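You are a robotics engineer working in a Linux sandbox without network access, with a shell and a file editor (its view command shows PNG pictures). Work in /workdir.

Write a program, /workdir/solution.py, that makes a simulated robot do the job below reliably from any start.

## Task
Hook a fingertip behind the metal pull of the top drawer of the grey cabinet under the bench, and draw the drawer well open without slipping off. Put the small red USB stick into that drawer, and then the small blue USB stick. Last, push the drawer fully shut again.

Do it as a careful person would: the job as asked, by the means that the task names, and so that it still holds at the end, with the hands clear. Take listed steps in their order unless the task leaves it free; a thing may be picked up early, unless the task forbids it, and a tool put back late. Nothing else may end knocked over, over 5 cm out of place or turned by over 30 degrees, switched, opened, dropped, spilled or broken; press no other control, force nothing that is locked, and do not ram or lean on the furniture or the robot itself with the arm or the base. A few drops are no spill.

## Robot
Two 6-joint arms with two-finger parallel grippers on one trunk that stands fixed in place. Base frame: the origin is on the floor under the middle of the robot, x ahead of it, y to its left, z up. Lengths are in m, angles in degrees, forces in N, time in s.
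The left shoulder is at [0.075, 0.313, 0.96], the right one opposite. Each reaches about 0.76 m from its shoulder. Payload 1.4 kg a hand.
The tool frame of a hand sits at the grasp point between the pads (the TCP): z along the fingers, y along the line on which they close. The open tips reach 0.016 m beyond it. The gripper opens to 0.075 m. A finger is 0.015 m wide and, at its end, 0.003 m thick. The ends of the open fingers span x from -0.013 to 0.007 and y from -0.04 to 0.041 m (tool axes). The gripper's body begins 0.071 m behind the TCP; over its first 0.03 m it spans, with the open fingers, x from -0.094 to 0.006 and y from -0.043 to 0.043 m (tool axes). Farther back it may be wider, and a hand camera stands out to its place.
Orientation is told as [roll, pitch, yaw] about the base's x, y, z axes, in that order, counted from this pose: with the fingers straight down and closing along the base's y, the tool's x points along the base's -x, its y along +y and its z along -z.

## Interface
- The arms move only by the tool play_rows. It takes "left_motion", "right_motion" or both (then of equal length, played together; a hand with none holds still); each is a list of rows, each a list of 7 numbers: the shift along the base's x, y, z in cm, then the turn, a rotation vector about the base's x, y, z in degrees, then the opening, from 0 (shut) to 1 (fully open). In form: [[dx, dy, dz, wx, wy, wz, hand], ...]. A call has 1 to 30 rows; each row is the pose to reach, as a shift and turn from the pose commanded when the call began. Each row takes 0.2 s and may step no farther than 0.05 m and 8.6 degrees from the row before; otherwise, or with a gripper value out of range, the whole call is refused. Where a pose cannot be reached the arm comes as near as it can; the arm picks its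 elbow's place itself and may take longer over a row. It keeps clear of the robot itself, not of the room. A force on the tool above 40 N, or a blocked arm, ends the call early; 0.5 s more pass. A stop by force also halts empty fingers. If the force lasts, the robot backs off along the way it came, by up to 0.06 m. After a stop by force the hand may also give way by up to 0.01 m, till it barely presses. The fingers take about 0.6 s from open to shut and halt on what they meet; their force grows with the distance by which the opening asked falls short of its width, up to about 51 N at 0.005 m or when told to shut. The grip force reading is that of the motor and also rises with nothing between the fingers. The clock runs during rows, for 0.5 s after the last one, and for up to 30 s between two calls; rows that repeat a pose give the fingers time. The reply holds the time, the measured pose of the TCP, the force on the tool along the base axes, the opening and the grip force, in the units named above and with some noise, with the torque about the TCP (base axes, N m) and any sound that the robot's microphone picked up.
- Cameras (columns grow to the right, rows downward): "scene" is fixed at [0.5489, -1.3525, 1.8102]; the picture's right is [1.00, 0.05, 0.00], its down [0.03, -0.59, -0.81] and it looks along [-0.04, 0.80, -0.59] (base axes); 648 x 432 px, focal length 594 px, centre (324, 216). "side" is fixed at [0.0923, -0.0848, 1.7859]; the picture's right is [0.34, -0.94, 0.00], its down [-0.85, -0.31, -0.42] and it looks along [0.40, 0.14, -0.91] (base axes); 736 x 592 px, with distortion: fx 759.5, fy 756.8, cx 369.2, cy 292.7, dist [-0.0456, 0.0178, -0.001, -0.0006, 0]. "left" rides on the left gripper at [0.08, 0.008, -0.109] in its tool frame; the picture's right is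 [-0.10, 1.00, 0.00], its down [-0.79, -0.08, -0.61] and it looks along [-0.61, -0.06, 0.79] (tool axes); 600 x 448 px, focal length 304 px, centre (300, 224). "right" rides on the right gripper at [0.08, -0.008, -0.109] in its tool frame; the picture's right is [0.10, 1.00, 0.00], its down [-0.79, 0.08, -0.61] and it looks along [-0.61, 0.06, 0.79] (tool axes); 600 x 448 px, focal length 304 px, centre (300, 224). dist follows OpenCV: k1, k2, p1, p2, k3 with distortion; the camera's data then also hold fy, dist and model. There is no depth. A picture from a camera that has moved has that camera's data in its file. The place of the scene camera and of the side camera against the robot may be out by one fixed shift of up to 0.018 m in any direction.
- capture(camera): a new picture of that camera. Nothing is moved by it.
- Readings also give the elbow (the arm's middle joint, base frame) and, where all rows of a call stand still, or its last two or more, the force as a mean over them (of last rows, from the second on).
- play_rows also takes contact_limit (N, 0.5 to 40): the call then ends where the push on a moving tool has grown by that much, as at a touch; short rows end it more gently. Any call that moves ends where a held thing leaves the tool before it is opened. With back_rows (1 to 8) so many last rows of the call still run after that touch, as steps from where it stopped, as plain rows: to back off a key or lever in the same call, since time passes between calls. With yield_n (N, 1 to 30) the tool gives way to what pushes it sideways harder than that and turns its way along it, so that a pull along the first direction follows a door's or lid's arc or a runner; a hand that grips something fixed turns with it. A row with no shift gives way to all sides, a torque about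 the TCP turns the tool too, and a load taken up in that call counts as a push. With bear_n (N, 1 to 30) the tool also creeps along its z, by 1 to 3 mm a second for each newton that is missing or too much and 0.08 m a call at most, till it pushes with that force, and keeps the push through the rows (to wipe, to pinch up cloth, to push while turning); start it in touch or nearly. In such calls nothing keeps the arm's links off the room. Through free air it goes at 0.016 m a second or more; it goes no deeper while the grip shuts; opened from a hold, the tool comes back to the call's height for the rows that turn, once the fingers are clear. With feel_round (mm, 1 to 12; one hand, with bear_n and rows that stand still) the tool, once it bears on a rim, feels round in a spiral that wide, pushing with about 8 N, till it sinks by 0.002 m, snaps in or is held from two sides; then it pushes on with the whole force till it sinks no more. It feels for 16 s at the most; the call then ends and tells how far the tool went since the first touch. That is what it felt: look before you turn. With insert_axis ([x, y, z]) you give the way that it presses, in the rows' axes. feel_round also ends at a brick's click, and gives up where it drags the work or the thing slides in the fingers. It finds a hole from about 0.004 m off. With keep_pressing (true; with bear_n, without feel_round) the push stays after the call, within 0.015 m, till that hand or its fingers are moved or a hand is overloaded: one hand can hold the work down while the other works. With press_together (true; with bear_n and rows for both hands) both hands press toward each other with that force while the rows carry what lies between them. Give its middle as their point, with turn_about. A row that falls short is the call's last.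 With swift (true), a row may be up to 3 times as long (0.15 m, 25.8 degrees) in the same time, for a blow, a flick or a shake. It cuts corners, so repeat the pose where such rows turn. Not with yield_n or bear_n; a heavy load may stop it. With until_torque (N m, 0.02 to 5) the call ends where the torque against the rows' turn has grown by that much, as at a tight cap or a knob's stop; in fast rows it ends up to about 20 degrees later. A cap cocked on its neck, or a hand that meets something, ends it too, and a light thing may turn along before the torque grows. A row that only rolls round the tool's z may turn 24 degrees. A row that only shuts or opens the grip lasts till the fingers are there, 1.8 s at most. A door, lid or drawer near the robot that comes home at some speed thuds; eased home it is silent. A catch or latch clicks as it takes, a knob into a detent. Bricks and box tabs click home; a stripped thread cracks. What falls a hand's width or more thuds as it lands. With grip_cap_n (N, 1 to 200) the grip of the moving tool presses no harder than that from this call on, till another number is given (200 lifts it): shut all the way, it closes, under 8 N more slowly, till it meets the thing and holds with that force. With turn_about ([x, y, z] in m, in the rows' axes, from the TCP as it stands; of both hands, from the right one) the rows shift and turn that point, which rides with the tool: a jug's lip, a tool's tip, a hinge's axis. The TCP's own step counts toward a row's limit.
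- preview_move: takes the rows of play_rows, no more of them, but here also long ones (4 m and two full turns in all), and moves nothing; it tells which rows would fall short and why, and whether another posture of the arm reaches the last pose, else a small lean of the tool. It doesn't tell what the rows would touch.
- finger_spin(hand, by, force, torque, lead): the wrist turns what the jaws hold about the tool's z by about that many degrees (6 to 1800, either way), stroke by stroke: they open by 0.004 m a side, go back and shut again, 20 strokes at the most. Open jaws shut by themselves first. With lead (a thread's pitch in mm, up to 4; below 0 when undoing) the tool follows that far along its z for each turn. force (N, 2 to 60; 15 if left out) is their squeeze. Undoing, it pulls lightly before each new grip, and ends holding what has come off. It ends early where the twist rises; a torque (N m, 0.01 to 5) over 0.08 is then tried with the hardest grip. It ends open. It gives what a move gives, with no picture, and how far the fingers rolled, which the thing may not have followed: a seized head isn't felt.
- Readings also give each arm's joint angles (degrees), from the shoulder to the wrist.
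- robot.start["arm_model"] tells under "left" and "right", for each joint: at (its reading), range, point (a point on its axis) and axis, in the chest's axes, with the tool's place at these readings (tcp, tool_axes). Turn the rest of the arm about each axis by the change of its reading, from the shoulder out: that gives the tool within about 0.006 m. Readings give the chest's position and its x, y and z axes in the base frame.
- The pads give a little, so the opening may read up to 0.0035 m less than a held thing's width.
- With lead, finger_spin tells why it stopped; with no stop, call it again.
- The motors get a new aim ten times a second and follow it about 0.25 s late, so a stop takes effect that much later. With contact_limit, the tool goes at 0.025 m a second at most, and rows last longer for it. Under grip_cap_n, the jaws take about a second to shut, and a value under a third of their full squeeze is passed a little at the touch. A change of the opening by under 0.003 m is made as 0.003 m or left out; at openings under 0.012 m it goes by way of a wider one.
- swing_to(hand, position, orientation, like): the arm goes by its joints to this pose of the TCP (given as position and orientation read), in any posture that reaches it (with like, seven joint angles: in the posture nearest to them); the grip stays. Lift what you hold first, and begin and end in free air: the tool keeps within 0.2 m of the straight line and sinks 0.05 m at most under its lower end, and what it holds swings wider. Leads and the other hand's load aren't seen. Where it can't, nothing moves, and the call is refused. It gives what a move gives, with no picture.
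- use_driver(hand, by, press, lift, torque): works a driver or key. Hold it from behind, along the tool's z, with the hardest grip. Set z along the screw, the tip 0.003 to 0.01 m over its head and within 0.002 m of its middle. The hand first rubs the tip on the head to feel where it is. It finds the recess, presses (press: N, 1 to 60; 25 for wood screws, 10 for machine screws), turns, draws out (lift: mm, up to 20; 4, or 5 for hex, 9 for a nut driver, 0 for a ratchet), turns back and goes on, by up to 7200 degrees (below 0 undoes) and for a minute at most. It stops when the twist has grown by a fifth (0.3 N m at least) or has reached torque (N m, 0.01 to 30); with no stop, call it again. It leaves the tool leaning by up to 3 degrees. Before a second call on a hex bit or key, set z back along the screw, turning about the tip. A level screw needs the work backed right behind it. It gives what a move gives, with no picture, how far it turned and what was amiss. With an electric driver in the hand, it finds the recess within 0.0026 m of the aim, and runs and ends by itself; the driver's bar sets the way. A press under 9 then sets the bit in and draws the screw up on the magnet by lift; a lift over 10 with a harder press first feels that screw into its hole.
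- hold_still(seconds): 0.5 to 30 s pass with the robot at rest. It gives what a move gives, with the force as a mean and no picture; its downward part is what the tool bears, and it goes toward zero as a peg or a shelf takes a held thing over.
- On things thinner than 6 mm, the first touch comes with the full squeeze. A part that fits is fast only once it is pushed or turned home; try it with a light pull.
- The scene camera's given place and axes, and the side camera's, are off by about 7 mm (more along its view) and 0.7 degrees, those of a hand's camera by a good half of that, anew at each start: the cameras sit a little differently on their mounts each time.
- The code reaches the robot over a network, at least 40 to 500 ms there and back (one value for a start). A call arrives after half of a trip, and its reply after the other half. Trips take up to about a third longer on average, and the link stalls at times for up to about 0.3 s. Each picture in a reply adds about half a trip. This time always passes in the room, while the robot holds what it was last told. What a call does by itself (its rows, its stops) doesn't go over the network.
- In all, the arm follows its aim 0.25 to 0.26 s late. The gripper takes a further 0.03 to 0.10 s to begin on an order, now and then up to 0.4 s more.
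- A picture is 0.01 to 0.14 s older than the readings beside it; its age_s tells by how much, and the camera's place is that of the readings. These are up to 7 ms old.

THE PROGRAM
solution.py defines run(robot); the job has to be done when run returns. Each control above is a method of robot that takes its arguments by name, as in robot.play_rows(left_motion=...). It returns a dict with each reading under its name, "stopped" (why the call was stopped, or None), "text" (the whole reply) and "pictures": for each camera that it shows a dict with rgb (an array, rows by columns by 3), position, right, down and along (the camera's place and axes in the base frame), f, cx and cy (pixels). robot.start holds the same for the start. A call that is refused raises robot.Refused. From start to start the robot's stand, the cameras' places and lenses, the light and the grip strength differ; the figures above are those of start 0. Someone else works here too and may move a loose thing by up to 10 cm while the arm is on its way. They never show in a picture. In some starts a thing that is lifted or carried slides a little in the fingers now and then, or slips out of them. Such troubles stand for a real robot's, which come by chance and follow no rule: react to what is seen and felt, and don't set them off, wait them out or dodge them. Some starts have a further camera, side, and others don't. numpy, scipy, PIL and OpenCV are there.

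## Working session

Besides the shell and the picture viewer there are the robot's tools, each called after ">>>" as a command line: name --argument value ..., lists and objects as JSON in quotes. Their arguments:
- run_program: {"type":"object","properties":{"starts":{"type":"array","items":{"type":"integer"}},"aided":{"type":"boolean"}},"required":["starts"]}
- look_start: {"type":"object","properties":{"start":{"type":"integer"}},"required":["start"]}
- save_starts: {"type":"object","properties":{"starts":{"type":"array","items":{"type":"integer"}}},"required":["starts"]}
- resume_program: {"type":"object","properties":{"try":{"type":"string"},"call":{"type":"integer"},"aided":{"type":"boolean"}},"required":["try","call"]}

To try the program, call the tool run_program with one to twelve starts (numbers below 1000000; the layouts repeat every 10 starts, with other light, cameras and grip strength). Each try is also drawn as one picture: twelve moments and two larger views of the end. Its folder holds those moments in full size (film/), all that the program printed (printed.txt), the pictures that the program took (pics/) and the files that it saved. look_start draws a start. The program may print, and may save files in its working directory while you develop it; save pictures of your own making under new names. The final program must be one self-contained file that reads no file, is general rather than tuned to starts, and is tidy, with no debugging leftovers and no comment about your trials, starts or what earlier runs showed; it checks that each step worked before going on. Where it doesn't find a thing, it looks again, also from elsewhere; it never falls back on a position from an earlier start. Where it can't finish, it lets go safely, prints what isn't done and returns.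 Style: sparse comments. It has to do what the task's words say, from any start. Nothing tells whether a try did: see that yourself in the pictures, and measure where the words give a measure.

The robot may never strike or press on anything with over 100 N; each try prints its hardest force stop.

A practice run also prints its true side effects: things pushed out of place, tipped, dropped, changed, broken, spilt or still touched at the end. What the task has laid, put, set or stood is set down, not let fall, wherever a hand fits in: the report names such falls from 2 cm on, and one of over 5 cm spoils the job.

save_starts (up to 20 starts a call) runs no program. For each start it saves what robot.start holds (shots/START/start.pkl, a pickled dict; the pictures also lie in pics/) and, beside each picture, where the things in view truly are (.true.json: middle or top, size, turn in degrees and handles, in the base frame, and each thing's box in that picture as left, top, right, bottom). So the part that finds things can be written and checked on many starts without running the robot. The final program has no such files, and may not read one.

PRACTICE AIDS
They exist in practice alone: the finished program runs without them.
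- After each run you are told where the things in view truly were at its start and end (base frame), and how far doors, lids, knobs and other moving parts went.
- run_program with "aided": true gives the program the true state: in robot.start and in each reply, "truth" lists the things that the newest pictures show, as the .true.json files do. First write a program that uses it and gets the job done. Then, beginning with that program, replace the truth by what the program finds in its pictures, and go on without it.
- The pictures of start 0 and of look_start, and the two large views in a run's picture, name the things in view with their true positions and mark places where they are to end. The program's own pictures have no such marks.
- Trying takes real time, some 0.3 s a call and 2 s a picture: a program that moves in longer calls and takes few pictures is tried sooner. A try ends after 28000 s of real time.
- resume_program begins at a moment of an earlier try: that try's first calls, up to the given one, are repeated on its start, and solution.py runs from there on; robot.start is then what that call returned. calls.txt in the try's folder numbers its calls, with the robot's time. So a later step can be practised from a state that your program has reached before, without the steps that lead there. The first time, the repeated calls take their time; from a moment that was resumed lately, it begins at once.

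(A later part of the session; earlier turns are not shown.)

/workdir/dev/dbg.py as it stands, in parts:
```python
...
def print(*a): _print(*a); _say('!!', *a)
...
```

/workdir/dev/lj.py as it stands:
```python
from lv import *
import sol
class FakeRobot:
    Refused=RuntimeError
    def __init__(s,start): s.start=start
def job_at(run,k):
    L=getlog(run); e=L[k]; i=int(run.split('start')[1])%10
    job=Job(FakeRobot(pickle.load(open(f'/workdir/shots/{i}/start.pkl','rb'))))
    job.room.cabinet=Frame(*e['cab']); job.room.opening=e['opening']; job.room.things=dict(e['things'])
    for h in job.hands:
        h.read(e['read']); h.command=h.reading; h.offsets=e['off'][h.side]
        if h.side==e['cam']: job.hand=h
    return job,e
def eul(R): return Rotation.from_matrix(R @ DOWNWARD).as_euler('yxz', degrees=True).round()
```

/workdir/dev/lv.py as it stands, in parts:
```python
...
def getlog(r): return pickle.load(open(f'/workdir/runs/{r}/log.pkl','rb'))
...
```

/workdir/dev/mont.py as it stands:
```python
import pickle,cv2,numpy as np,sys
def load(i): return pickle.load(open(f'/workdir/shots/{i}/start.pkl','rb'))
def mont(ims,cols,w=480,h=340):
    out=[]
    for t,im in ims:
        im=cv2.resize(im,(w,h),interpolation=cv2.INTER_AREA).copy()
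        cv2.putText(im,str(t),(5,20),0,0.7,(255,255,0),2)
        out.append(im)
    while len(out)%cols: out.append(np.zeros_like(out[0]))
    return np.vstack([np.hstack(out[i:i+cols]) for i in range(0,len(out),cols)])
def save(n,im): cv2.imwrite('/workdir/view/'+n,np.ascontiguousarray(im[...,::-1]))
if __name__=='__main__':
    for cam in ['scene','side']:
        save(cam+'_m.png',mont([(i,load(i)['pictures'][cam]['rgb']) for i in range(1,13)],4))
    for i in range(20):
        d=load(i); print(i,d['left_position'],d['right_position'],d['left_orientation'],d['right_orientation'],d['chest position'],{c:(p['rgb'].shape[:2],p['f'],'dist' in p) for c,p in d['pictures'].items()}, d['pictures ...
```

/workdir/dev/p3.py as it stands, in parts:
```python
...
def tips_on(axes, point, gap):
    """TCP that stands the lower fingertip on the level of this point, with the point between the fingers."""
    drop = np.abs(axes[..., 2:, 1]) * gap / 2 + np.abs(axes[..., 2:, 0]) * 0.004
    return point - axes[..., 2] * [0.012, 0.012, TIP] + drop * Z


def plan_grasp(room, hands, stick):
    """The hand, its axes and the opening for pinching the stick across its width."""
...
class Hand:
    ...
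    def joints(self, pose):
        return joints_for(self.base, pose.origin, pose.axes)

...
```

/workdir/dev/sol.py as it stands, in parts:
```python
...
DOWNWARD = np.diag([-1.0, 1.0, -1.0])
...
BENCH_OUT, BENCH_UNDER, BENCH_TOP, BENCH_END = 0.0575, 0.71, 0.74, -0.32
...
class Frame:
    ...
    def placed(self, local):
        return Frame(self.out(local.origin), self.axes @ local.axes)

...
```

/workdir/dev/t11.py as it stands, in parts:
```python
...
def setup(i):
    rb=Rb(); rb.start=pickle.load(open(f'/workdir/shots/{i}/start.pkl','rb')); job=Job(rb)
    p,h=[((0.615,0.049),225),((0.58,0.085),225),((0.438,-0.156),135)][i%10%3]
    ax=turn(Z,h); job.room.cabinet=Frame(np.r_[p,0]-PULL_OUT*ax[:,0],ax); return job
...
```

```bash
cd /workdir/dev && cat > d5.py <<'E'
from lj import *
from t11 import setup
for i in (0,1,2):
    job=setup(i); room=job.room; room.opening=0.31
    print('layout',i)
    for x in (-0.155,-0.125,-0.09,-0.055,0.0,0.04):
        row=''
        for y in (-0.25,-0.22,-0.15,-0.1,-0.05,-0.01,0.02,0.05):
            if min(np.hypot(x+.055,y+.05),np.hypot(x+.055,y+.15))>0.11: row+=' '*19; continue
            st=room.cabinet.placed(Frame([x,y,BENCH_TOP],np.eye(3)))
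            try:
                h,a,g=plan_grasp(room,job.hands,st)
                e=Rotation.from_matrix(st.axes.T@a@DOWNWARD).as_euler('ZXY',degrees=True)
                row+=f"|{h.side[0]} s{(e[0]+90)%180-90:3.0f} b{e[1]:3.0f} l{-e[2]:2.0f} {h.joints(Frame(tips_on(a,st.origin,g),a))[2]:2.0f}"
            except Trouble: row+='|       ----       '
        print(f'{x:6.3f}',row)
E
python d5.py
```

```text
layout 0
-0.155                                       |l s -8 b -4 l30 36                   |l s-16 b-12 l45 30|       ----                                             
-0.125                    |l s  0 b  0 l20 50|l s  0 b -4 l30 44|l s -8 b -8 l35 40|l s-16 b-12 l40 32|l s-24 b-12 l45 18|       ----                          
-0.090 |l s  0 b  0 l 5 48|l s  0 b  0 l10 46|l s  0 b -4 l25 48|l s -8 b -4 l30 35|l s -8 b-12 l35 31|l s-24 b-12 l40 22|       ----       |       ----       
-0.055 |l s  0 b  0 l-0 53|l s  0 b  0 l 5 51|l s  0 b  0 l20 44|l s  8 b  4 l-25 42|l s -8 b -8 l35 33|l s-16 b-12 l40 31|l s-24 b-12 l45 24|       ----       
 0.000                    |l s  0 b  0 l-0 61|l s  0 b  0 l10 46|l s  8 b  4 l-10 45|l s  0 b  4 l-30 35|l s  0 b 12 l-35 26|l s -8 b 12 l-35 18                   
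 0.040                                       |l s  0 b  0 l 5 51|l s  0 b  0 l-10 50|l s  0 b  4 l-25 38|l s -8 b  8 l-35 39                                      
layout 1
-0.155                                       |l s  0 b -4 l25 46                   |l s -8 b-12 l35 35|l s-16 b-12 l40 24                                      
-0.125                    |l s  0 b  0 l10 49|l s  0 b  0 l25 50|l s  0 b -4 l30 44|l s -8 b -8 l35 40|l s-16 b -8 l40 31|l s-16 b-12 l45 29                   
-0.090 |l s  0 b  0 l-0 55|l s  0 b  0 l 5 55|l s  0 b  0 l15 46|l s  0 b -4 l25 48|l s -8 b -4 l30 35|l s-16 b -8 l35 34|l s-16 b-12 l40 33|l s-24 b-12 l45 27
-0.055 |l s  0 b  0 l-0 67|l s  0 b  0 l-0 59|l s  0 b  0 l10 51|l s  0 b  0 l20 44|l s  8 b  4 l-25 42|l s -8 b -8 l30 31|l s  0 b 12 l-25 27|l s-24 b-12 l40 29
 0.000                    |l s  0 b  0 l-0 76|l s  0 b  0 l-0 54|l s  0 b  0 l10 46|l s  8 b  4 l-10 45|l s  0 b  4 l-30 42|l s  0 b  8 l-35 32                   
 0.040                                       |l s  0 b  0 l-0 65|l s  0 b  0 l 5 51|l s  0 b  0 l-10 50|l s  0 b  4 l-20 42                                      
layout 2
-0.155                                       |r s 16 b  8 l40 33                   |r s  0 b  4 l25 43|r s  0 b  0 l20 45                                      
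-0.125                    |r s 32 b 12 l45 22|r s 16 b  8 l35 33|r s -8 b -4 l-25 38|r s  0 b  0 l25 45|r s  0 b  0 l15 48|r s  0 b  0 l10 52                   
-0.090 |       ----       |r s 24 b 12 l45 30|r s  0 b -8 l-25 36|r s -8 b -4 l-20 43|r s  0 b  0 l20 48|r s  0 b  0 l10 52|r s  0 b  0 l-0 48|r s  0 b  0 l-0 59
-0.055 |r s 32 b 12 l45 22|r s 24 b 12 l40 30|r s  0 b -8 l-25 42|r s -8 b -4 l-10 45|r s  0 b  0 l10 45|r s  0 b  0 l-0 49|r s  0 b  0 l-0 60|r s  0 b  0 l-0 69
 0.000                    |r s  8 b-12 l-35 26|r s  0 b -4 l-25 39|r s  0 b  0 l-10 51|r s  0 b  0 l-0 48|r s  0 b  0 l-0 64|r s  0 b  0 l-0 74                   
 0.040                                       |r s  8 b  0 l-20 42|r s  0 b  0 l-0 50|r s  0 b  0 l-0 58|r s  0 b  0 l-0 72                                      
```

>>> run_program --starts '[10,13,16,19,20,23,26,29,30,33]' --aided true

```text
start 10: the program ran to its end; ended at 233 s after 117 calls; force stops 0; side effects: none; picture: runs/016_start10/film.png
truly, at the start (base frame, m): top parts cabinet drawer middle [0.743, 0.177, 0.536], slid to 0.0 (shut 0.0, open 0.375); usb stick middle [0.647, 0.153, 0.744], turned -45.0 degrees; usb stick middle [0.577, 0.223, 0.744], turned -45.0 degrees
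truly, at the end (base frame, m): top parts cabinet drawer middle [0.743, 0.177, 0.536], slid to -0.0 (shut 0.0, open 0.375); usb stick middle [0.72, 0.283, 0.52], turned -130.0 degrees
truly, parts that move: top parts cabinet drawer slides from 0 (shut) to 375 (open) mm: 0 at the start, 0 to 306.4 on the way, -0 at the end; second parts cabinet drawer slides from 0 (shut) to 375 (open) mm: 0 at the start, 0 to 0 on the way, 0 at the end; third parts cabinet drawer slides from 0 (shut) to 375 (open) mm: 0 at the start, 0 to 0 on the way, 0 at the end; fourth parts cabinet drawer slides from 0 (shut) to 375 (open) mm: 0 at the start, 0 to 0 on the way, 0 at the end; fifth parts cabinet drawer slides from 0 (shut) to 375 (open) mm: 0 at the start, 0 to 0 on the way, 0 at the end
Done: find the cabinet
Done: open the top drawer
Done: put the red stick in
Done: put the blue stick in
sound 107 heard click
Done: shut the drawer

start 13: the program ran to its end; ended at 241 s after 120 calls; force stops 0; side effects: none; picture: runs/016_start13/film.png
truly, at the start (base frame, m): top parts cabinet drawer middle [0.743, 0.177, 0.536], slid to 0.0 (shut 0.0, open 0.375); usb stick middle [0.647, 0.152, 0.744], turned -45.0 degrees; usb stick middle [0.577, 0.223, 0.744], turned -45.0 degrees
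truly, at the end (base frame, m): top parts cabinet drawer middle [0.743, 0.177, 0.536], slid to -0.0 (shut 0.0, open 0.375); usb stick middle [0.714, 0.229, 0.52], turned -122.0 degrees; usb stick middle [0.724, 0.282, 0.52], turned -115.0 degrees
truly, parts that move: top parts cabinet drawer slides from 0 (shut) to 375 (open) mm: 0 at the start, 0 to 311.6 on the way, -0 at the end; second parts cabinet drawer slides from 0 (shut) to 375 (open) mm: 0 at the start, 0 to 0 on the way, 0 at the end; third parts cabinet drawer slides from 0 (shut) to 375 (open) mm: 0 at the start, 0 to 0 on the way, 0 at the end; fourth parts cabinet drawer slides from 0 (shut) to 375 (open) mm: 0 at the start, 0 to 0 on the way, 0 at the end; fifth parts cabinet drawer slides from 0 (shut) to 375 (open) mm: 0 at the start, 0 to 0 on the way, 0 at the end
Done: find the cabinet
Done: open the top drawer
Done: put the red stick in
Done: put the blue stick in
sound 110 heard click
Done: shut the drawer

start 16: the program ran to its end; ended at 266 s after 123 calls; force stops 0; side effects: none; picture: runs/016_start16/film.png
truly, at the start (base frame, m): top parts cabinet drawer middle [0.743, 0.177, 0.536], slid to 0.0 (shut 0.0, open 0.375); usb stick middle [0.647, 0.153, 0.744], turned -45.0 degrees; usb stick middle [0.577, 0.223, 0.744], turned -45.0 degrees
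truly, at the end (base frame, m): top parts cabinet drawer middle [0.743, 0.177, 0.536], slid to -0.0 (shut 0.0, open 0.375); usb stick middle [0.726, 0.284, 0.52], turned -131.0 degrees
truly, parts that move: top parts cabinet drawer slides from 0 (shut) to 375 (open) mm: 0 at the start, 0 to 311.3 on the way, -0 at the end; second parts cabinet drawer slides from 0 (shut) to 375 (open) mm: 0 at the start, 0 to 0 on the way, 0 at the end; third parts cabinet drawer slides from 0 (shut) to 375 (open) mm: 0 at the start, 0 to 0 on the way, 0 at the end; fourth parts cabinet drawer slides from 0 (shut) to 375 (open) mm: 0 at the start, 0 to 0 on the way, 0 at the end; fifth parts cabinet drawer slides from 0 (shut) to 375 (open) mm: 0 at the start, 0 to 0 on the way, 0 at the end
Done: find the cabinet
Done: open the top drawer
Done: put the red stick in
Done: put the blue stick in
sound 113 heard click
Done: shut the drawer

start 19: the program ran to its end; ended at 286 s after 121 calls; force stops 0; side effects: none; picture: runs/016_start19/film.png
truly, at the start (base frame, m): top parts cabinet drawer middle [0.743, 0.177, 0.536], slid to 0.0 (shut 0.0, open 0.375); usb stick middle [0.647, 0.152, 0.744], turned -45.0 degrees; usb stick middle [0.577, 0.223, 0.744], turned -45.0 degrees
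truly, at the end (base frame, m): top parts cabinet drawer middle [0.743, 0.177, 0.536], slid to -0.0 (shut 0.0, open 0.375); usb stick middle [0.709, 0.248, 0.52], turned -45.0 degrees; usb stick middle [0.764, 0.172, 0.52], turned -100.0 degrees
truly, parts that move: top parts cabinet drawer slides from 0 (shut) to 375 (open) mm: 0 at the start, 0 to 310.4 on the way, -0 at the end; second parts cabinet drawer slides from 0 (shut) to 375 (open) mm: 0 at the start, 0 to 0 on the way, 0 at the end; third parts cabinet drawer slides from 0 (shut) to 375 (open) mm: 0 at the start, 0 to 0 on the way, 0 at the end; fourth parts cabinet drawer slides from 0 (shut) to 375 (open) mm: 0 at the start, 0 to 0 on the way, 0 at the end; fifth parts cabinet drawer slides from 0 (shut) to 375 (open) mm: 0 at the start, 0 to 0 on the way, 0 at the end
Done: find the cabinet
Done: open the top drawer
Done: put the red stick in
Done: put the blue stick in
sound 111 heard click
Done: shut the drawer

start 20: the program ran to its end; ended at 245 s after 120 calls; force stops 0; side effects: none; picture: runs/016_start20/film.png
truly, at the start (base frame, m): top parts cabinet drawer middle [0.743, 0.177, 0.536], slid to 0.0 (shut 0.0, open 0.375); usb stick middle [0.647, 0.153, 0.744], turned -45.0 degrees; usb stick middle [0.577, 0.223, 0.744], turned -45.0 degrees
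truly, at the end (base frame, m): top parts cabinet drawer middle [0.743, 0.177, 0.536], slid to -0.0 (shut 0.0, open 0.375); usb stick middle [0.748, 0.18, 0.52], turned -94.0 degrees
truly, parts that move: top parts cabinet drawer slides from 0 (shut) to 375 (open) mm: 0 at the start, 0 to 305.5 on the way, -0 at the end; second parts cabinet drawer slides from 0 (shut) to 375 (open) mm: 0 at the start, 0 to 0 on the way, 0 at the end; third parts cabinet drawer slides from 0 (shut) to 375 (open) mm: 0 at the start, 0 to 0 on the way, 0 at the end; fourth parts cabinet drawer slides from 0 (shut) to 375 (open) mm: 0 at the start, 0 to 0 on the way, 0 at the end; fifth parts cabinet drawer slides from 0 (shut) to 375 (open) mm: 0 at the start, 0 to 0 on the way, 0 at the end
Done: find the cabinet
Done: open the top drawer
Done: put the red stick in
Done: put the blue stick in
sound 110 heard click
Done: shut the drawer

start 23: the program ran to its end; ended at 266 s after 124 calls; force stops 0; side effects: none; picture: runs/016_start23/film.png
truly, at the start (base frame, m): top parts cabinet drawer middle [0.743, 0.177, 0.536], slid to 0.0 (shut 0.0, open 0.375); usb stick middle [0.647, 0.152, 0.744], turned -45.0 degrees; usb stick middle [0.577, 0.223, 0.744], turned -45.0 degrees
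truly, at the end (base frame, m): top parts cabinet drawer middle [0.743, 0.177, 0.536], slid to -0.0 (shut 0.0, open 0.375); usb stick middle [0.715, 0.23, 0.52], turned -122.0 degrees; usb stick middle [0.724, 0.284, 0.52], turned -115.0 degrees
truly, parts that move: top parts cabinet drawer slides from 0 (shut) to 375 (open) mm: 0 at the start, 0 to 311.9 on the way, -0 at the end; second parts cabinet drawer slides from 0 (shut) to 375 (open) mm: 0 at the start, 0 to 0 on the way, 0 at the end; third parts cabinet drawer slides from 0 (shut) to 375 (open) mm: 0 at the start, 0 to 0 on the way, 0 at the end; fourth parts cabinet drawer slides from 0 (shut) to 375 (open) mm: 0 at the start, 0 to 0 on the way, 0 at the end; fifth parts cabinet drawer slides from 0 (shut) to 375 (open) mm: 0 at the start, 0 to 0 on the way, 0 at the end
Done: find the cabinet
Done: open the top drawer
Done: put the red stick in
Done: put the blue stick in
sound 114 heard click
Done: shut the drawer

start 26: the program ran to its end; ended at 247 s after 126 calls; force stops 0; side effects: none; picture: runs/016_start26/film.png
truly, at the start (base frame, m): top parts cabinet drawer middle [0.743, 0.177, 0.536], slid to 0.0 (shut 0.0, open 0.375); usb stick middle [0.647, 0.153, 0.744], turned -45.0 degrees; usb stick middle [0.577, 0.223, 0.744], turned -45.0 degrees
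truly, at the end (base frame, m): top parts cabinet drawer middle [0.743, 0.177, 0.536], slid to -0.0 (shut 0.0, open 0.375); usb stick middle [0.699, 0.241, 0.52], turned -113.0 degrees
truly, parts that move: top parts cabinet drawer slides from 0 (shut) to 375 (open) mm: 0 at the start, 0 to 310.8 on the way, -0 at the end; second parts cabinet drawer slides from 0 (shut) to 375 (open) mm: 0 at the start, 0 to 0 on the way, 0 at the end; third parts cabinet drawer slides from 0 (shut) to 375 (open) mm: 0 at the start, 0 to 0 on the way, 0 at the end; fourth parts cabinet drawer slides from 0 (shut) to 375 (open) mm: 0 at the start, 0 to 0 on the way, 0 at the end; fifth parts cabinet drawer slides from 0 (shut) to 375 (open) mm: 0 at the start, 0 to 0 on the way, 0 at the end
Done: find the cabinet
Done: open the top drawer
Done: put the red stick in
Done: put the blue stick in
sound 116 heard click
Done: shut the drawer

start 29: the program ran to its end; ended at 256 s after 124 calls; force stops 0; side effects: none; picture: runs/016_start29/film.png
truly, at the start (base frame, m): top parts cabinet drawer middle [0.743, 0.177, 0.536], slid to 0.0 (shut 0.0, open 0.375); usb stick middle [0.647, 0.153, 0.744], turned -45.0 degrees; usb stick middle [0.577, 0.223, 0.744], turned -45.0 degrees; supply tester middle [0.735, 0.41, 0.751], turned -41.0 degrees
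truly, at the end (base frame, m): top parts cabinet drawer middle [0.743, 0.177, 0.536], slid to -0.0 (shut 0.0, open 0.375); usb stick middle [0.709, 0.248, 0.52], turned -46.0 degrees; usb stick middle [0.749, 0.185, 0.52], turned -98.0 degrees
truly, parts that move: top parts cabinet drawer slides from 0 (shut) to 375 (open) mm: 0 at the start, 0 to 310.5 on the way, -0 at the end; second parts cabinet drawer slides from 0 (shut) to 375 (open) mm: 0 at the start, 0 to 0 on the way, 0 at the end; third parts cabinet drawer slides from 0 (shut) to 375 (open) mm: 0 at the start, 0 to 0 on the way, 0 at the end; fourth parts cabinet drawer slides from 0 (shut) to 375 (open) mm: 0 at the start, 0 to 0 on the way, 0 at the end; fifth parts cabinet drawer slides from 0 (shut) to 375 (open) mm: 0 at the start, 0 to 0 on the way, 0 at the end
Done: find the cabinet
Done: open the top drawer
Done: put the red stick in
Done: put the blue stick in
sound 114 heard click
Done: shut the drawer

start 30: the program ran to its end; ended at 241 s after 121 calls; force stops 0; side effects: none; picture: runs/016_start30/film.png
truly, at the start (base frame, m): top parts cabinet drawer middle [0.743, 0.177, 0.536], slid to 0.0 (shut 0.0, open 0.375); usb stick middle [0.647, 0.153, 0.744], turned -45.0 degrees; usb stick middle [0.577, 0.223, 0.744], turned -45.0 degrees
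truly, at the end (base frame, m): top parts cabinet drawer middle [0.743, 0.177, 0.536], slid to -0.0 (shut 0.0, open 0.375); usb stick middle [0.708, 0.224, 0.52], turned -111.0 degrees; usb stick middle [0.722, 0.282, 0.52], turned -132.0 degrees
truly, parts that move: top parts cabinet drawer slides from 0 (shut) to 375 (open) mm: 0 at the start, 0 to 308.2 on the way, -0 at the end; second parts cabinet drawer slides from 0 (shut) to 375 (open) mm: 0 at the start, 0 to 0 on the way, 0 at the end; third parts cabinet drawer slides from 0 (shut) to 375 (open) mm: 0 at the start, 0 to 0 on the way, 0 at the end; fourth parts cabinet drawer slides from 0 (shut) to 375 (open) mm: 0 at the start, 0 to 0 on the way, 0 at the end; fifth parts cabinet drawer slides from 0 (shut) to 375 (open) mm: 0 at the start, 0 to 0 on the way, 0 at the end
Done: find the cabinet
Done: open the top drawer
Done: put the red stick in
Done: put the blue stick in
sound 111 heard click
Done: shut the drawer

start 33: the program ran to its end; ended at 240 s after 118 calls; force stops 0; side effects: none; picture: runs/016_start33/film.png
truly, at the start (base frame, m): top parts cabinet drawer middle [0.743, 0.177, 0.536], slid to 0.0 (shut 0.0, open 0.375); usb stick middle [0.647, 0.153, 0.744], turned -45.0 degrees; usb stick middle [0.577, 0.223, 0.744], turned -45.0 degrees
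truly, at the end (base frame, m): top parts cabinet drawer middle [0.743, 0.177, 0.536], slid to -0.0 (shut 0.0, open 0.375); usb stick middle [0.708, 0.232, 0.52], turned -121.0 degrees; usb stick middle [0.723, 0.286, 0.52], turned -130.0 degrees
truly, parts that move: top parts cabinet drawer slides from 0 (shut) to 375 (open) mm: 0 at the start, 0 to 310.9 on the way, -0 at the end; second parts cabinet drawer slides from 0 (shut) to 375 (open) mm: 0 at the start, 0 to 0 on the way, 0 at the end; third parts cabinet drawer slides from 0 (shut) to 375 (open) mm: 0 at the start, 0 to 0 on the way, 0 at the end; fourth parts cabinet drawer slides from 0 (shut) to 375 (open) mm: 0 at the start, 0 to 0 on the way, 0 at the end; fifth parts cabinet drawer slides from 0 (shut) to 375 (open) mm: 0 at the start, 0 to 0 on the way, 0 at the end
Done: find the cabinet
Done: open the top drawer
Done: put the red stick in
Done: put the blue stick in
sound 108 heard click
Done: shut the drawer
```

```bash
cd /workdir/dev && python sm.py 016; for i in 26 29; do grep -v "fit_cabinet\|mount_error\|plan_view" ../runs/016_start$i/trace.txt | cut -c1-170 | sed -n '/Done: open/,/Done: put the red/p' | head -34; done
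```

```text
016_start10 F 17 108 shut_d/drive | lag 13 92 <lambd/stow | moved [] | gaps [17] [] last op ['0.0000']
016_start13 F 16 111 shut_d/drive | lag 13 118 look_f/trave | moved [] | gaps [17] [] last op ['0.0003']
016_start16 F 18 113 slide_/drive | lag 13 97 <lambd/stow | moved [] | gaps [17] [] last op ['0.0003']
016_start19 F 14 116 shut_d/drive | lag 15 95 <lambd/stow | moved [] | gaps [17] [] last op ['0.0004']
016_start20 F 14 35 reach/drive | lag 14 95 <lambd/stow | moved [] | gaps [17] [] last op ['0.0003']
016_start23 F 16 115 shut_d/drive | lag 14 99 <lambd/stow | moved [] | gaps [17] [] last op ['0.0004']
016_start26 F 17 121 shut_d/drive | lag 16 100 <lambd/stow | moved [] | gaps [17] [] last op ['0.0035']
016_start29 F 19 119 shut_d/drive | lag 14 99 <lambd/stow | moved [] | gaps [17] [] last op ['0.0000']
016_start30 F 15 116 shut_d/drive | lag 13 95 <lambd/stow | moved [] | gaps [17] [] last op ['0.0031']
016_start33 F 16 108 slide_/drive | lag 12 116 look_f/trave | moved [] | gaps [17] [] last op ['0.0003']
!! Done: open the top drawer
29 PIC 7 side ['views', '<genexpr>', 'fixed_views'] [0.3108, [0.647, 0.153, 0.744], [0.577, 0.223, 0.744]]
  fit_stick 0.61 [-61.2 -21.1 739.3] 1 
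  play 30 l look_f/trave p[-19 -52 879.] lag[1 1 3.][-0.2 -0.2 -0.1 -0.1 0.3 0.5] F[-1 3 2.] g75 
31 PIC 8 left ['view_bench', 'look_from', 'look'] [0.3108, [0.647, 0.153, 0.744], [0.577, 0.223, 0.744]]
  fit_stick inf 
  fit_stick inf 
  fit_stick inf 
  fit_stick 0.38 [-62.5 -54.2 738.4] 0 
  plan_grasp left [-30.  -8.  37.] 0.046 
  play 32 l pick/grip p[-19 -53 878.] lag[1 0 2.][-0.2 -0.3 0 0.1 0.3 0.4] F[ 4 -6 -1.] g46 
  play 33 l pick/trave p[-57 -57 816.] lag[-0 -0 7.][ 0.1 -1 0.5 0.2 -0.3 -0.5] F[ 3 -7 1.] g46 
34 PIC 9 left ['pick', 'sight', 'look'] [0.3108, [0.647, 0.153, 0.744], [0.577, 0.223, 0.744]]
  fit_stick 0.56 [640.2 158.3 737.9] 45 
  fit_stick inf 
  play 35 l reach/drive p[-56 -52 781.] lag[-2 2 9.][ 0.2 -0.7 -0.4 0.3 -0.3 -0.5] F[ 0 -1 1.] g46 
  play 36 l reach/drive p[-53 -59 766.] lag[-0 -2 -4.][ 0.2 -0.1 1 -0.7 -0.3 -0.3] F[-2 4 0.] g46 
  play 37 l reach/drive p[-55 -54 781.] lag[-1 -1 -2.][ 0.2 0 0.2 -0.1 -0.1 -0.2] F[ 3 -6 -0.] g46 
38 PIC 10 left ['pick', 'sight', 'look'] [0.3108, [0.647, 0.153, 0.744], [0.577, 0.223, 0.744]]
  fit_stick 0.33 [641.1 158.4 737.1] 45 
  fit_stick inf 
  play 39 l reach/drive p[-56 -52 772.] lag[-2 1 4.][ 0 -0.2 -0.4 0.3 0.3 -0.1] F[-2 3 0.] g46 
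  play 40 l reach/drive p[-55 -53 767.] lag[-2 1 6.][-0 -0.6 0.1 -0.2 0.3 -0 ] F[ 5 -7 1.] g46 
  play 41 l pick/touch p[-55 -54 765.] lag[-1 1 6.][-0.1 -0.7 0.2 -0 0.3 -0 ] F[-4 7 -1.] g46 
  play 42 l pick/touch p[-55 -54 762.] lag[-1 1 6.][-0.1 -0.8 0.4 -0 0.3 -0.1] F[-1 1 2.] g46 
  play 43 l pick/touch p[-54 -55 760.] lag[-0 -0 7.][-0.1 -1.3 1.2 -0.3 0.3 0 ] F[ 2 -1 0.] g46 
  play 44 l pick/touch p[-55 -53 758.] lag[-1 1 8.][-0.1 -1.4 1.3 -0.8 0.3 -0 ] F[-3 5 2.] g46 
  play 45 l pick/touch p[-55 -54 757.] lag[-1 1 11.][-0.1 -1.6 1 -0.3 0.3 -0.1] F[-1 1 4.] g46 
  play 46 l pick/touch p[-55 -54 757.] lag[-1 1 13.][-0.1 -1.9 1.1 0 0.3 -0.1] F[ 3 -5 3.] g46 
  play 47 l pick/grip p[-57 -52 756.] lag[-3 2 12.][ 0.1 -1.4 0.5 -0.3 0.2 0.2] F[ 2 -2 3.] g17 
  play 48 l stow/pick p[-54 -58 789.] lag[ 2 -4 -13.][ 0 0.9 0.7 -0.4 0 0 ] F[ 0 -0 -2.] g17 
  plan_carry [ 0.16  -0.08   0.533] [-21.  -7. -23.] 
  play 49 l <lambd/stow p[159 -80 588.] lag[-1 -0 5.][ 0.1 -0.8 0.3 0.7 0.4 -0.4] F[ 1 -3 3.] g17 
  play 50 l reach/drive p[161 -80 552.] lag[-1 -1 4.][-0.1 -0.8 0.9 0 0.6 -0.5] F[ 0 -4 4.] g17 
!! Done: open the top drawer
29 PIC 7 side ['views', '<genexpr>', 'fixed_views'] [0.3105, [0.647, 0.153, 0.744], [0.577, 0.223, 0.744]]
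  fit_stick 0.37 [-58.  -49.9 740.2] 180 
  play 30 l look_f/trave p[-32 -78 847.] lag[ 3 -1 -9.][-0.2 0.8 0.3 -0.1 0 0.1] F[-1 2 -1.] g75 
31 PIC 8 left ['view_bench', 'look_from', 'look'] [0.3105, [0.647, 0.153, 0.744], [0.577, 0.223, 0.744]]
  fit_stick inf 
  fit_stick 0.39 [-61.  -54.3 739. ] 0 
  plan_grasp left [  25.    8. -134.] 0.046 
  play 32 l pick/grip p[-32 -78 847.] lag[ 3 -1 -9.][-0.2 0.8 0.2 -0.1 -0.1 0.1] F[-0 1 -1.] g46 
  play 33 l pick/trave p[ -29 -118 808.] lag[-2 0 5.][ 0.3 -0.7 0.1 -0 -0.3 0 ] F[ 2 -6 0.] g46 
  play 34 l pick/trave p[-57 -56 813.] lag[-1 -1 4.][ 0.1 -0.5 0 0.3 -0.3 -0.6] F[ 2 -8 0.] g46 
35 PIC 9 left ['pick', 'sight', 'look'] [0.3105, [0.647, 0.153, 0.744], [0.577, 0.223, 0.744]]
  fit_stick 0.37 [645.7 166.1 740.1] 45 
  play 36 l reach/drive p[-51 -54 780.] lag[-1 -0 3.][ 0.2 -0.4 0.1 0.2 -0.3 0.1] F[ 1 -8 2.] g46 
37 PIC 10 left ['pick', 'sight', 'look'] [0.3105, [0.647, 0.153, 0.744], [0.577, 0.223, 0.744]]
  fit_stick 0.37 [646.1 166.1 739.9] 45 
  play 38 l reach/drive p[-50 -53 772.] lag[-1 1 6.][ 0.1 -0.6 -0.2 0.5 -0.3 0.2] F[ 2 -5 2.] g46 
  play 39 l pick/touch p[-51 -51 773.] lag[-2 3 10.][ 0.1 -0.8 -0.4 0.3 -0.2 0.2] F[-0 0 2.] g46 
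  play 40 l pick/touch p[-51 -52 767.] lag[-2 2 7.][ 0.1 -0.7 -0.2 0.3 -0.2 0.2] F[ 1 -3 1.] g46 
  play 41 l pick/touch p[-51 -51 766.] lag[-1 3 9.][ 0.1 -1 0.2 -0 -0.2 0.2] F[-0 0 1.] g46 
  play 42 l pick/touch p[-51 -52 763.] lag[-2 2 9.][ 0.1 -1 0 0.2 -0.3 0.2] F[0 0 2.] g46 
  play 43 l pick/touch p[-50 -52 759.] lag[-1 2 8.][ 0.1 -1.1 0.5 -0.1 -0.1 0.1] F[ 0 -3 2.] g46 
  play 44 l pick/touch p[-51 -51 759.] lag[-2 3 12.][ 0.1 -1.2 -0.1 0.2 -0.1 0.2] F[ 1 -4 3.] g46 
  play 45 l pick/touch p[-51 -51 759.] lag[-2 3 14.][ 0 -1.4 -0 0.5 0.2 0.2] F[ 2 -7 4.] g46 
  play 46 l pick/grip p[-52 -54 757.] lag[-2 0 12.][ 0.1 -1 -0.5 1.3 0.6 0.1] F[ 3 -7 3.] g17 
  play 47 l stow/pick p[-50 -58 793.] lag[ 1 -4 -12.][-0.1 1.2 0 0.1 0.6 0 ] F[-0 0 -2.] g17 
  plan_carry [ 0.149 -0.076  0.533] [  17.    7. -134.] 
  play 48 l <lambd/stow p[148 -75 588.] lag[-0 1 4.][-0.1 -0.8 0.6 -0.1 0.2 -0.2] F[-0 -5 4.] g17 
  play 49 l reach/drive p[149 -75 554.] lag[0 3 5.][-0.2 -0.4 -0.1 0.2 0.5 -0.4] F[ 0 -6 4.] g17 
  play 50 l set_do/touch p[149 -74 552.] lag[0 3 6.][-0.2 -0.6 0.1 0.1 0.5 -0.4] F[-0 -4 3.] g17 
  play 51 l set_do/touch p[149 -76 548.] lag[0 2 5.][-0.2 -0.7 0.4 0.1 0.5 -0.4] F[ 1 -4 3.] g17 
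  play 52 l set_do/touch p[149 -75 545.] lag[0 3 5.][-0.2 -0.6 0.1 0.2 0.5 -0.4] F[ 0 -6 4.] g17 
  play 53 l set_do/touch p[149 -75 542.] lag[0 3 5.][-0.2 -0.6 0.2 -0.1 0.5 -0.4] F[ 1 -5 4.] g17 
  play 54 l set_do/touch p[149 -75 539.] lag[0 3 5.][-0.2 -0.7 0.3 -0 0.5 -0.4] F[ 0 -4 2.] g17 
```

View /workdir/runs/016_start26/film.png

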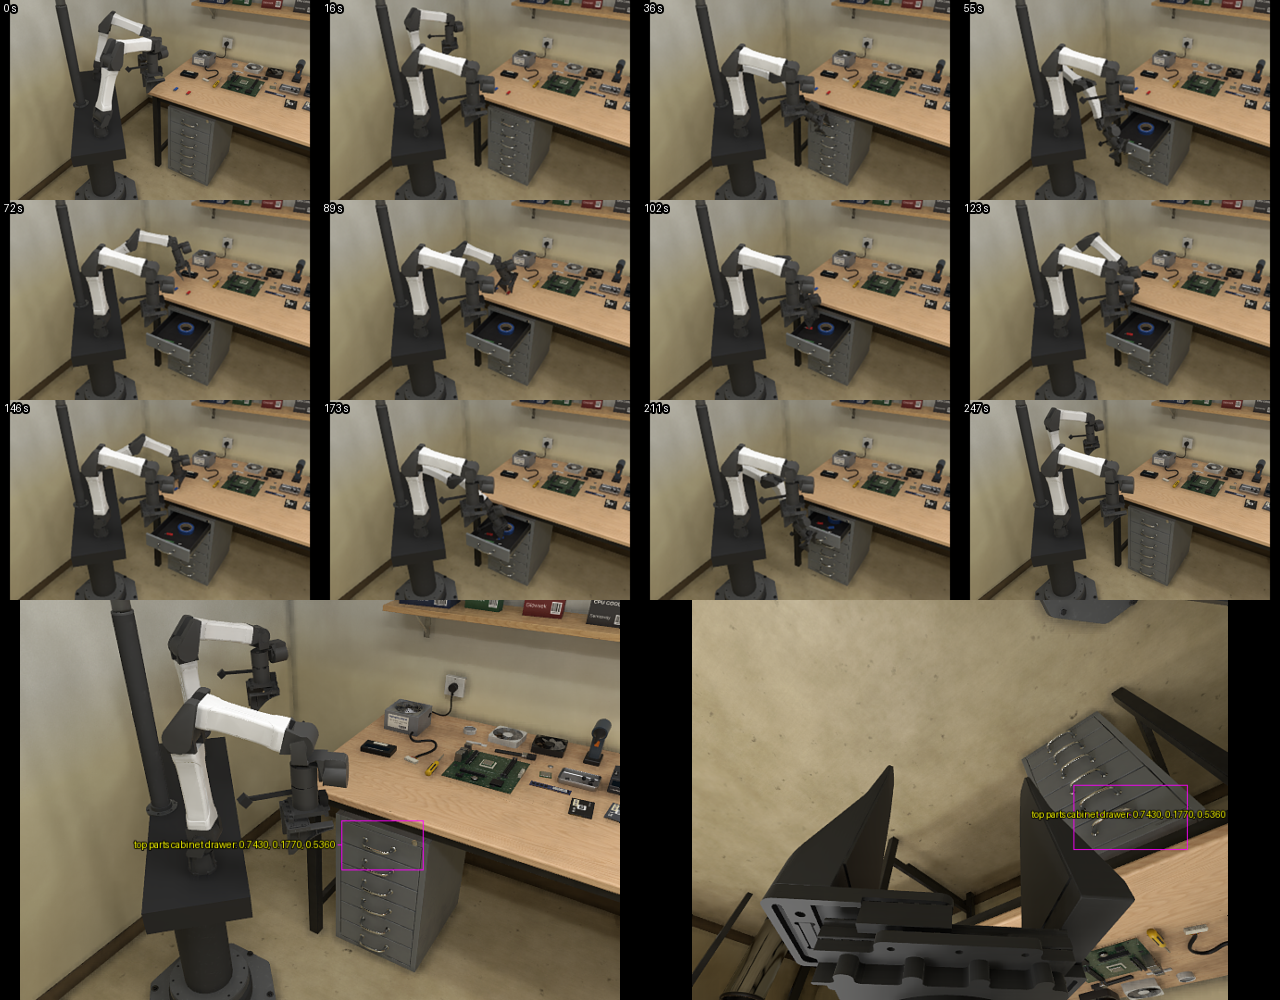

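```bash
cd /workdir/dev && grep -v "fit_cabinet\|mount_error\|stick inf" ../runs/015_start2/trace.txt | cut -c1-150 | sed -n '/Done: put the red/,/plan_carry/p' | grep -v "pick/touch" ; grep -v "fit_cabinet\|mount_error\|stick inf" ../runs/015_start8/trace.txt | cut -c1-150 | sed -n '/Done: open/,/plan_carry/p' | grep -v "play"; cat > d6.py <<'E'
from lv import *
ims=[]
for r in sys.argv[1:]:
    r,ks=r.split(':'); L=getlog(r)
    ims+=[(f'{r} {k}',np.asarray(L[int(k)]['pic']['rgb'])) for k in ks.split(',')]
save('d6.png',mont(ims,3,450,336))
E
python d6.py 015_start2:14,15,16 015_start8:9,10,11
```

```text
!! Done: put the red stick in
64 PIC 12 side ['views', '<genexpr>', 'fixed_views'] [0.3158, [0.398, -0.034, 0.52], [0.612, -0.117, 0.744]]
  fit_stick 0.39 [ -55.3 -136.1  740.1] 179 
  fit_stick 15.24 [ 81.8 -11.4 538.9] 35 
  fit_stick 3.98 [ 86.1  85.4 734.1] 11 
  fit_stick 2.17 [ 54.   54.  513.1] 12 
  plan_view left 4.9 eye[ 0.103 -0.161  0.99 ] 
  plan_view right 1.2 eye[ 0.055 -0.135  0.975] 
  play 65 r look_f/trave p[ -15 -106 868.] lag[2 1 3.][ 0.2 -0.8 0.8 -0.2 -0.3 -0.3] F[ 3 4 -1.] g75 
66 PIC 13 right ['view_bench', 'look_from', 'look'] [0.3158, [0.398, -0.034, 0.52], [0.612, -0.117, 0.744]]
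  fit_stick 5.71 [ 68.6 -74.7 777.2] 90 
  fit_stick 22.64 [ 71.4 -63.5 738.7] 90 
  fit_stick 0.45 [ -60.9 -148.2  737.9] 180 
  plan_grasp right [ 25.  -8. 135.] 0.046 
  play 67 r pick/grip p[ -16 -106 868.] lag[2 1 3.][ 0.2 -0.7 0.6 -0.2 -0.2 -0.4] F[ 4 5 -1.] g46 
  play 68 r pick/trave p[-21 -75 821.] lag[-1 1 5.][-0.3 -0.9 0.6 -0.2 0.3 0.2] F[0 2 1.] g46 
  play 69 r pick/trave p[ -57 -146 813.] lag[-1 1 4.][-0.2 -0.6 0.2 0.2 0.5 0.6] F[ 1 6 -0.] g46 
70 PIC 14 right ['pick', 'sight', 'look'] [0.3158, [0.398, -0.034, 0.52], [0.612, -0.117, 0.744]]
  fit_stick 0.53 [ 622.  -114.8  741. ] 135 
  play 71 r reach/drive p[ -54 -151 787.] lag[-2 -1 9.][-0.3 -1.2 0.4 0 0.5 0.1] F[-0 1 3.] g46 
  play 72 r reach/drive p[ -53 -150 779.] lag[-2 0 5.][-0.3 -1.3 1.4 -0.8 0.5 -0.4] F[1 4 2.] g46 
  play 73 r reach/drive p[ -53 -151 780.] lag[-2 0 3.][-0.3 -0.5 0.1 0.2 0.5 -0.4] F[1 6 1.] g46 
74 PIC 15 right ['pick', 'sight', 'look'] [0.3158, [0.398, -0.034, 0.52], [0.685, -0.05, 0.744]]
  fit_stick 0.66 [694.3 -46.9 740.7] 136 
  plan_grasp left [-60.   8. -44.] 0.046 
  play 75 r park/trave p[ 3 311 980.] lag[-3 -0 0.][ 0.1 0.6 -0.6 0.1 -0.3 -0.5] F[-3 -2 1.] g46 
  play 76 l pick/grip p[ 574 -256 979.] lag[ 1 0 -1.][ 0.3 -0 0.2 -0.1 -0.3 0.5] F[-0 -1 -0.] g46 
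  play 77 l pick/trave p[ -51 -253 812.] lag[ 0 -3 8.][ 0.1 -0.8 -0 0.7 0.2 0.3] F[5 2 3.] g46 
78 PIC 16 left ['pick', 'sight', 'look'] [0.3158, [0.398, -0.034, 0.52], [0.685, -0.05, 0.744]]
  fit_stick 0.64 [697.5 -44.8 741.7] 138 
  play 79 l reach/drive p[ -53 -254 778.] lag[-2 -2 7.][ 0 -0.7 0.3 -0.3 0.2 0.2] F[9 3 1.] g46 
80 PIC 17 left ['pick', 'sight', 'look'] [0.3158, [0.398, -0.034, 0.52], [0.685, -0.05, 0.744]]
  fit_stick 1.33 [707.4 -55.6 740.6] 137 
  play 81 l reach/drive p[ -58 -252 765.] lag[-1 -3 7.][ 0.2 -3.7 6.5 -3.6 0 0.2] F[7 2 2.] g46 
  play 82 l reach/drive p[ -57 -251 762.] lag[-1 -3 4.][ 0.3 -0.6 0.8 -0.9 -0.3 0.3] F[-1 -1 -0.] g46 
  play 88 l pick/grip p[ -62 -251 759.] lag[-6 -3 16.][ 0.2 -3.8 6 -4.7 -0.3 0 ] F[-5 -2 1.] g17 
  play 89 l stow/pick p[ -56 -250 787.] lag[ 4 1 -13.][ 0.1 1 -0.1 0.6 -0.5 -0 ] F[ 1 -0 -3.] g17 
  plan_carry [0.151 0.071 0.532] [-35.   7. -90.] 
!! Done: open the top drawer
30 PIC 7 side ['views', '<genexpr>', 'fixed_views'] [0.3132, [0.541, -0.188, 0.744], [0.612, -0.117, 0.744]]
  fit_stick 0.33 [-38.2 -56.3 740. ] 180 
  plan_view left 5.0 eye[ 0.131 -0.067  0.961] 
  plan_view right 1.0 eye[ 0.087 -0.067  0.962] 
32 PIC 8 right ['view_bench', 'look_from', 'look'] [0.3132, [0.541, -0.188, 0.744], [0.612, -0.117, 0.744]]
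  fit_stick 0.43 [ -66.3 -150.1  741. ] 180 
  fit_stick 0.31 [-66.4 -49.5 739.8] 0 
  plan_grasp right [-15.   0. -45.] 0.046 
35 PIC 9 right ['pick', 'sight', 'look'] [0.3132, [0.541, -0.188, 0.744], [0.612, -0.117, 0.744]]
  fit_stick 0.35 [ 555.8 -195.7  740. ] 134 
37 PIC 10 right ['pick', 'sight', 'look'] [0.3132, [0.576, -0.135, 0.744], [0.612, -0.117, 0.744]]
  fit_stick 0.48 [ 591.1 -143.1  739.8] 133 
  plan_grasp right [ 25.   0. 133.] 0.046 
40 PIC 11 right ['pick', 'sight', 'look'] [0.3132, [0.576, -0.135, 0.744], [0.612, -0.117, 0.744]]
  fit_stick 0.52 [ 587.9 -139.3  741.2] 134 
42 PIC 12 right ['pick', 'sight', 'look'] [0.3132, [0.576, -0.135, 0.744], [0.612, -0.117, 0.744]]
  fit_stick 0.41 [ 587.4 -139.1  741.9] 134 
  plan_carry [0.146 0.072 0.533] [17.  1. 58.] [0.6s]
```

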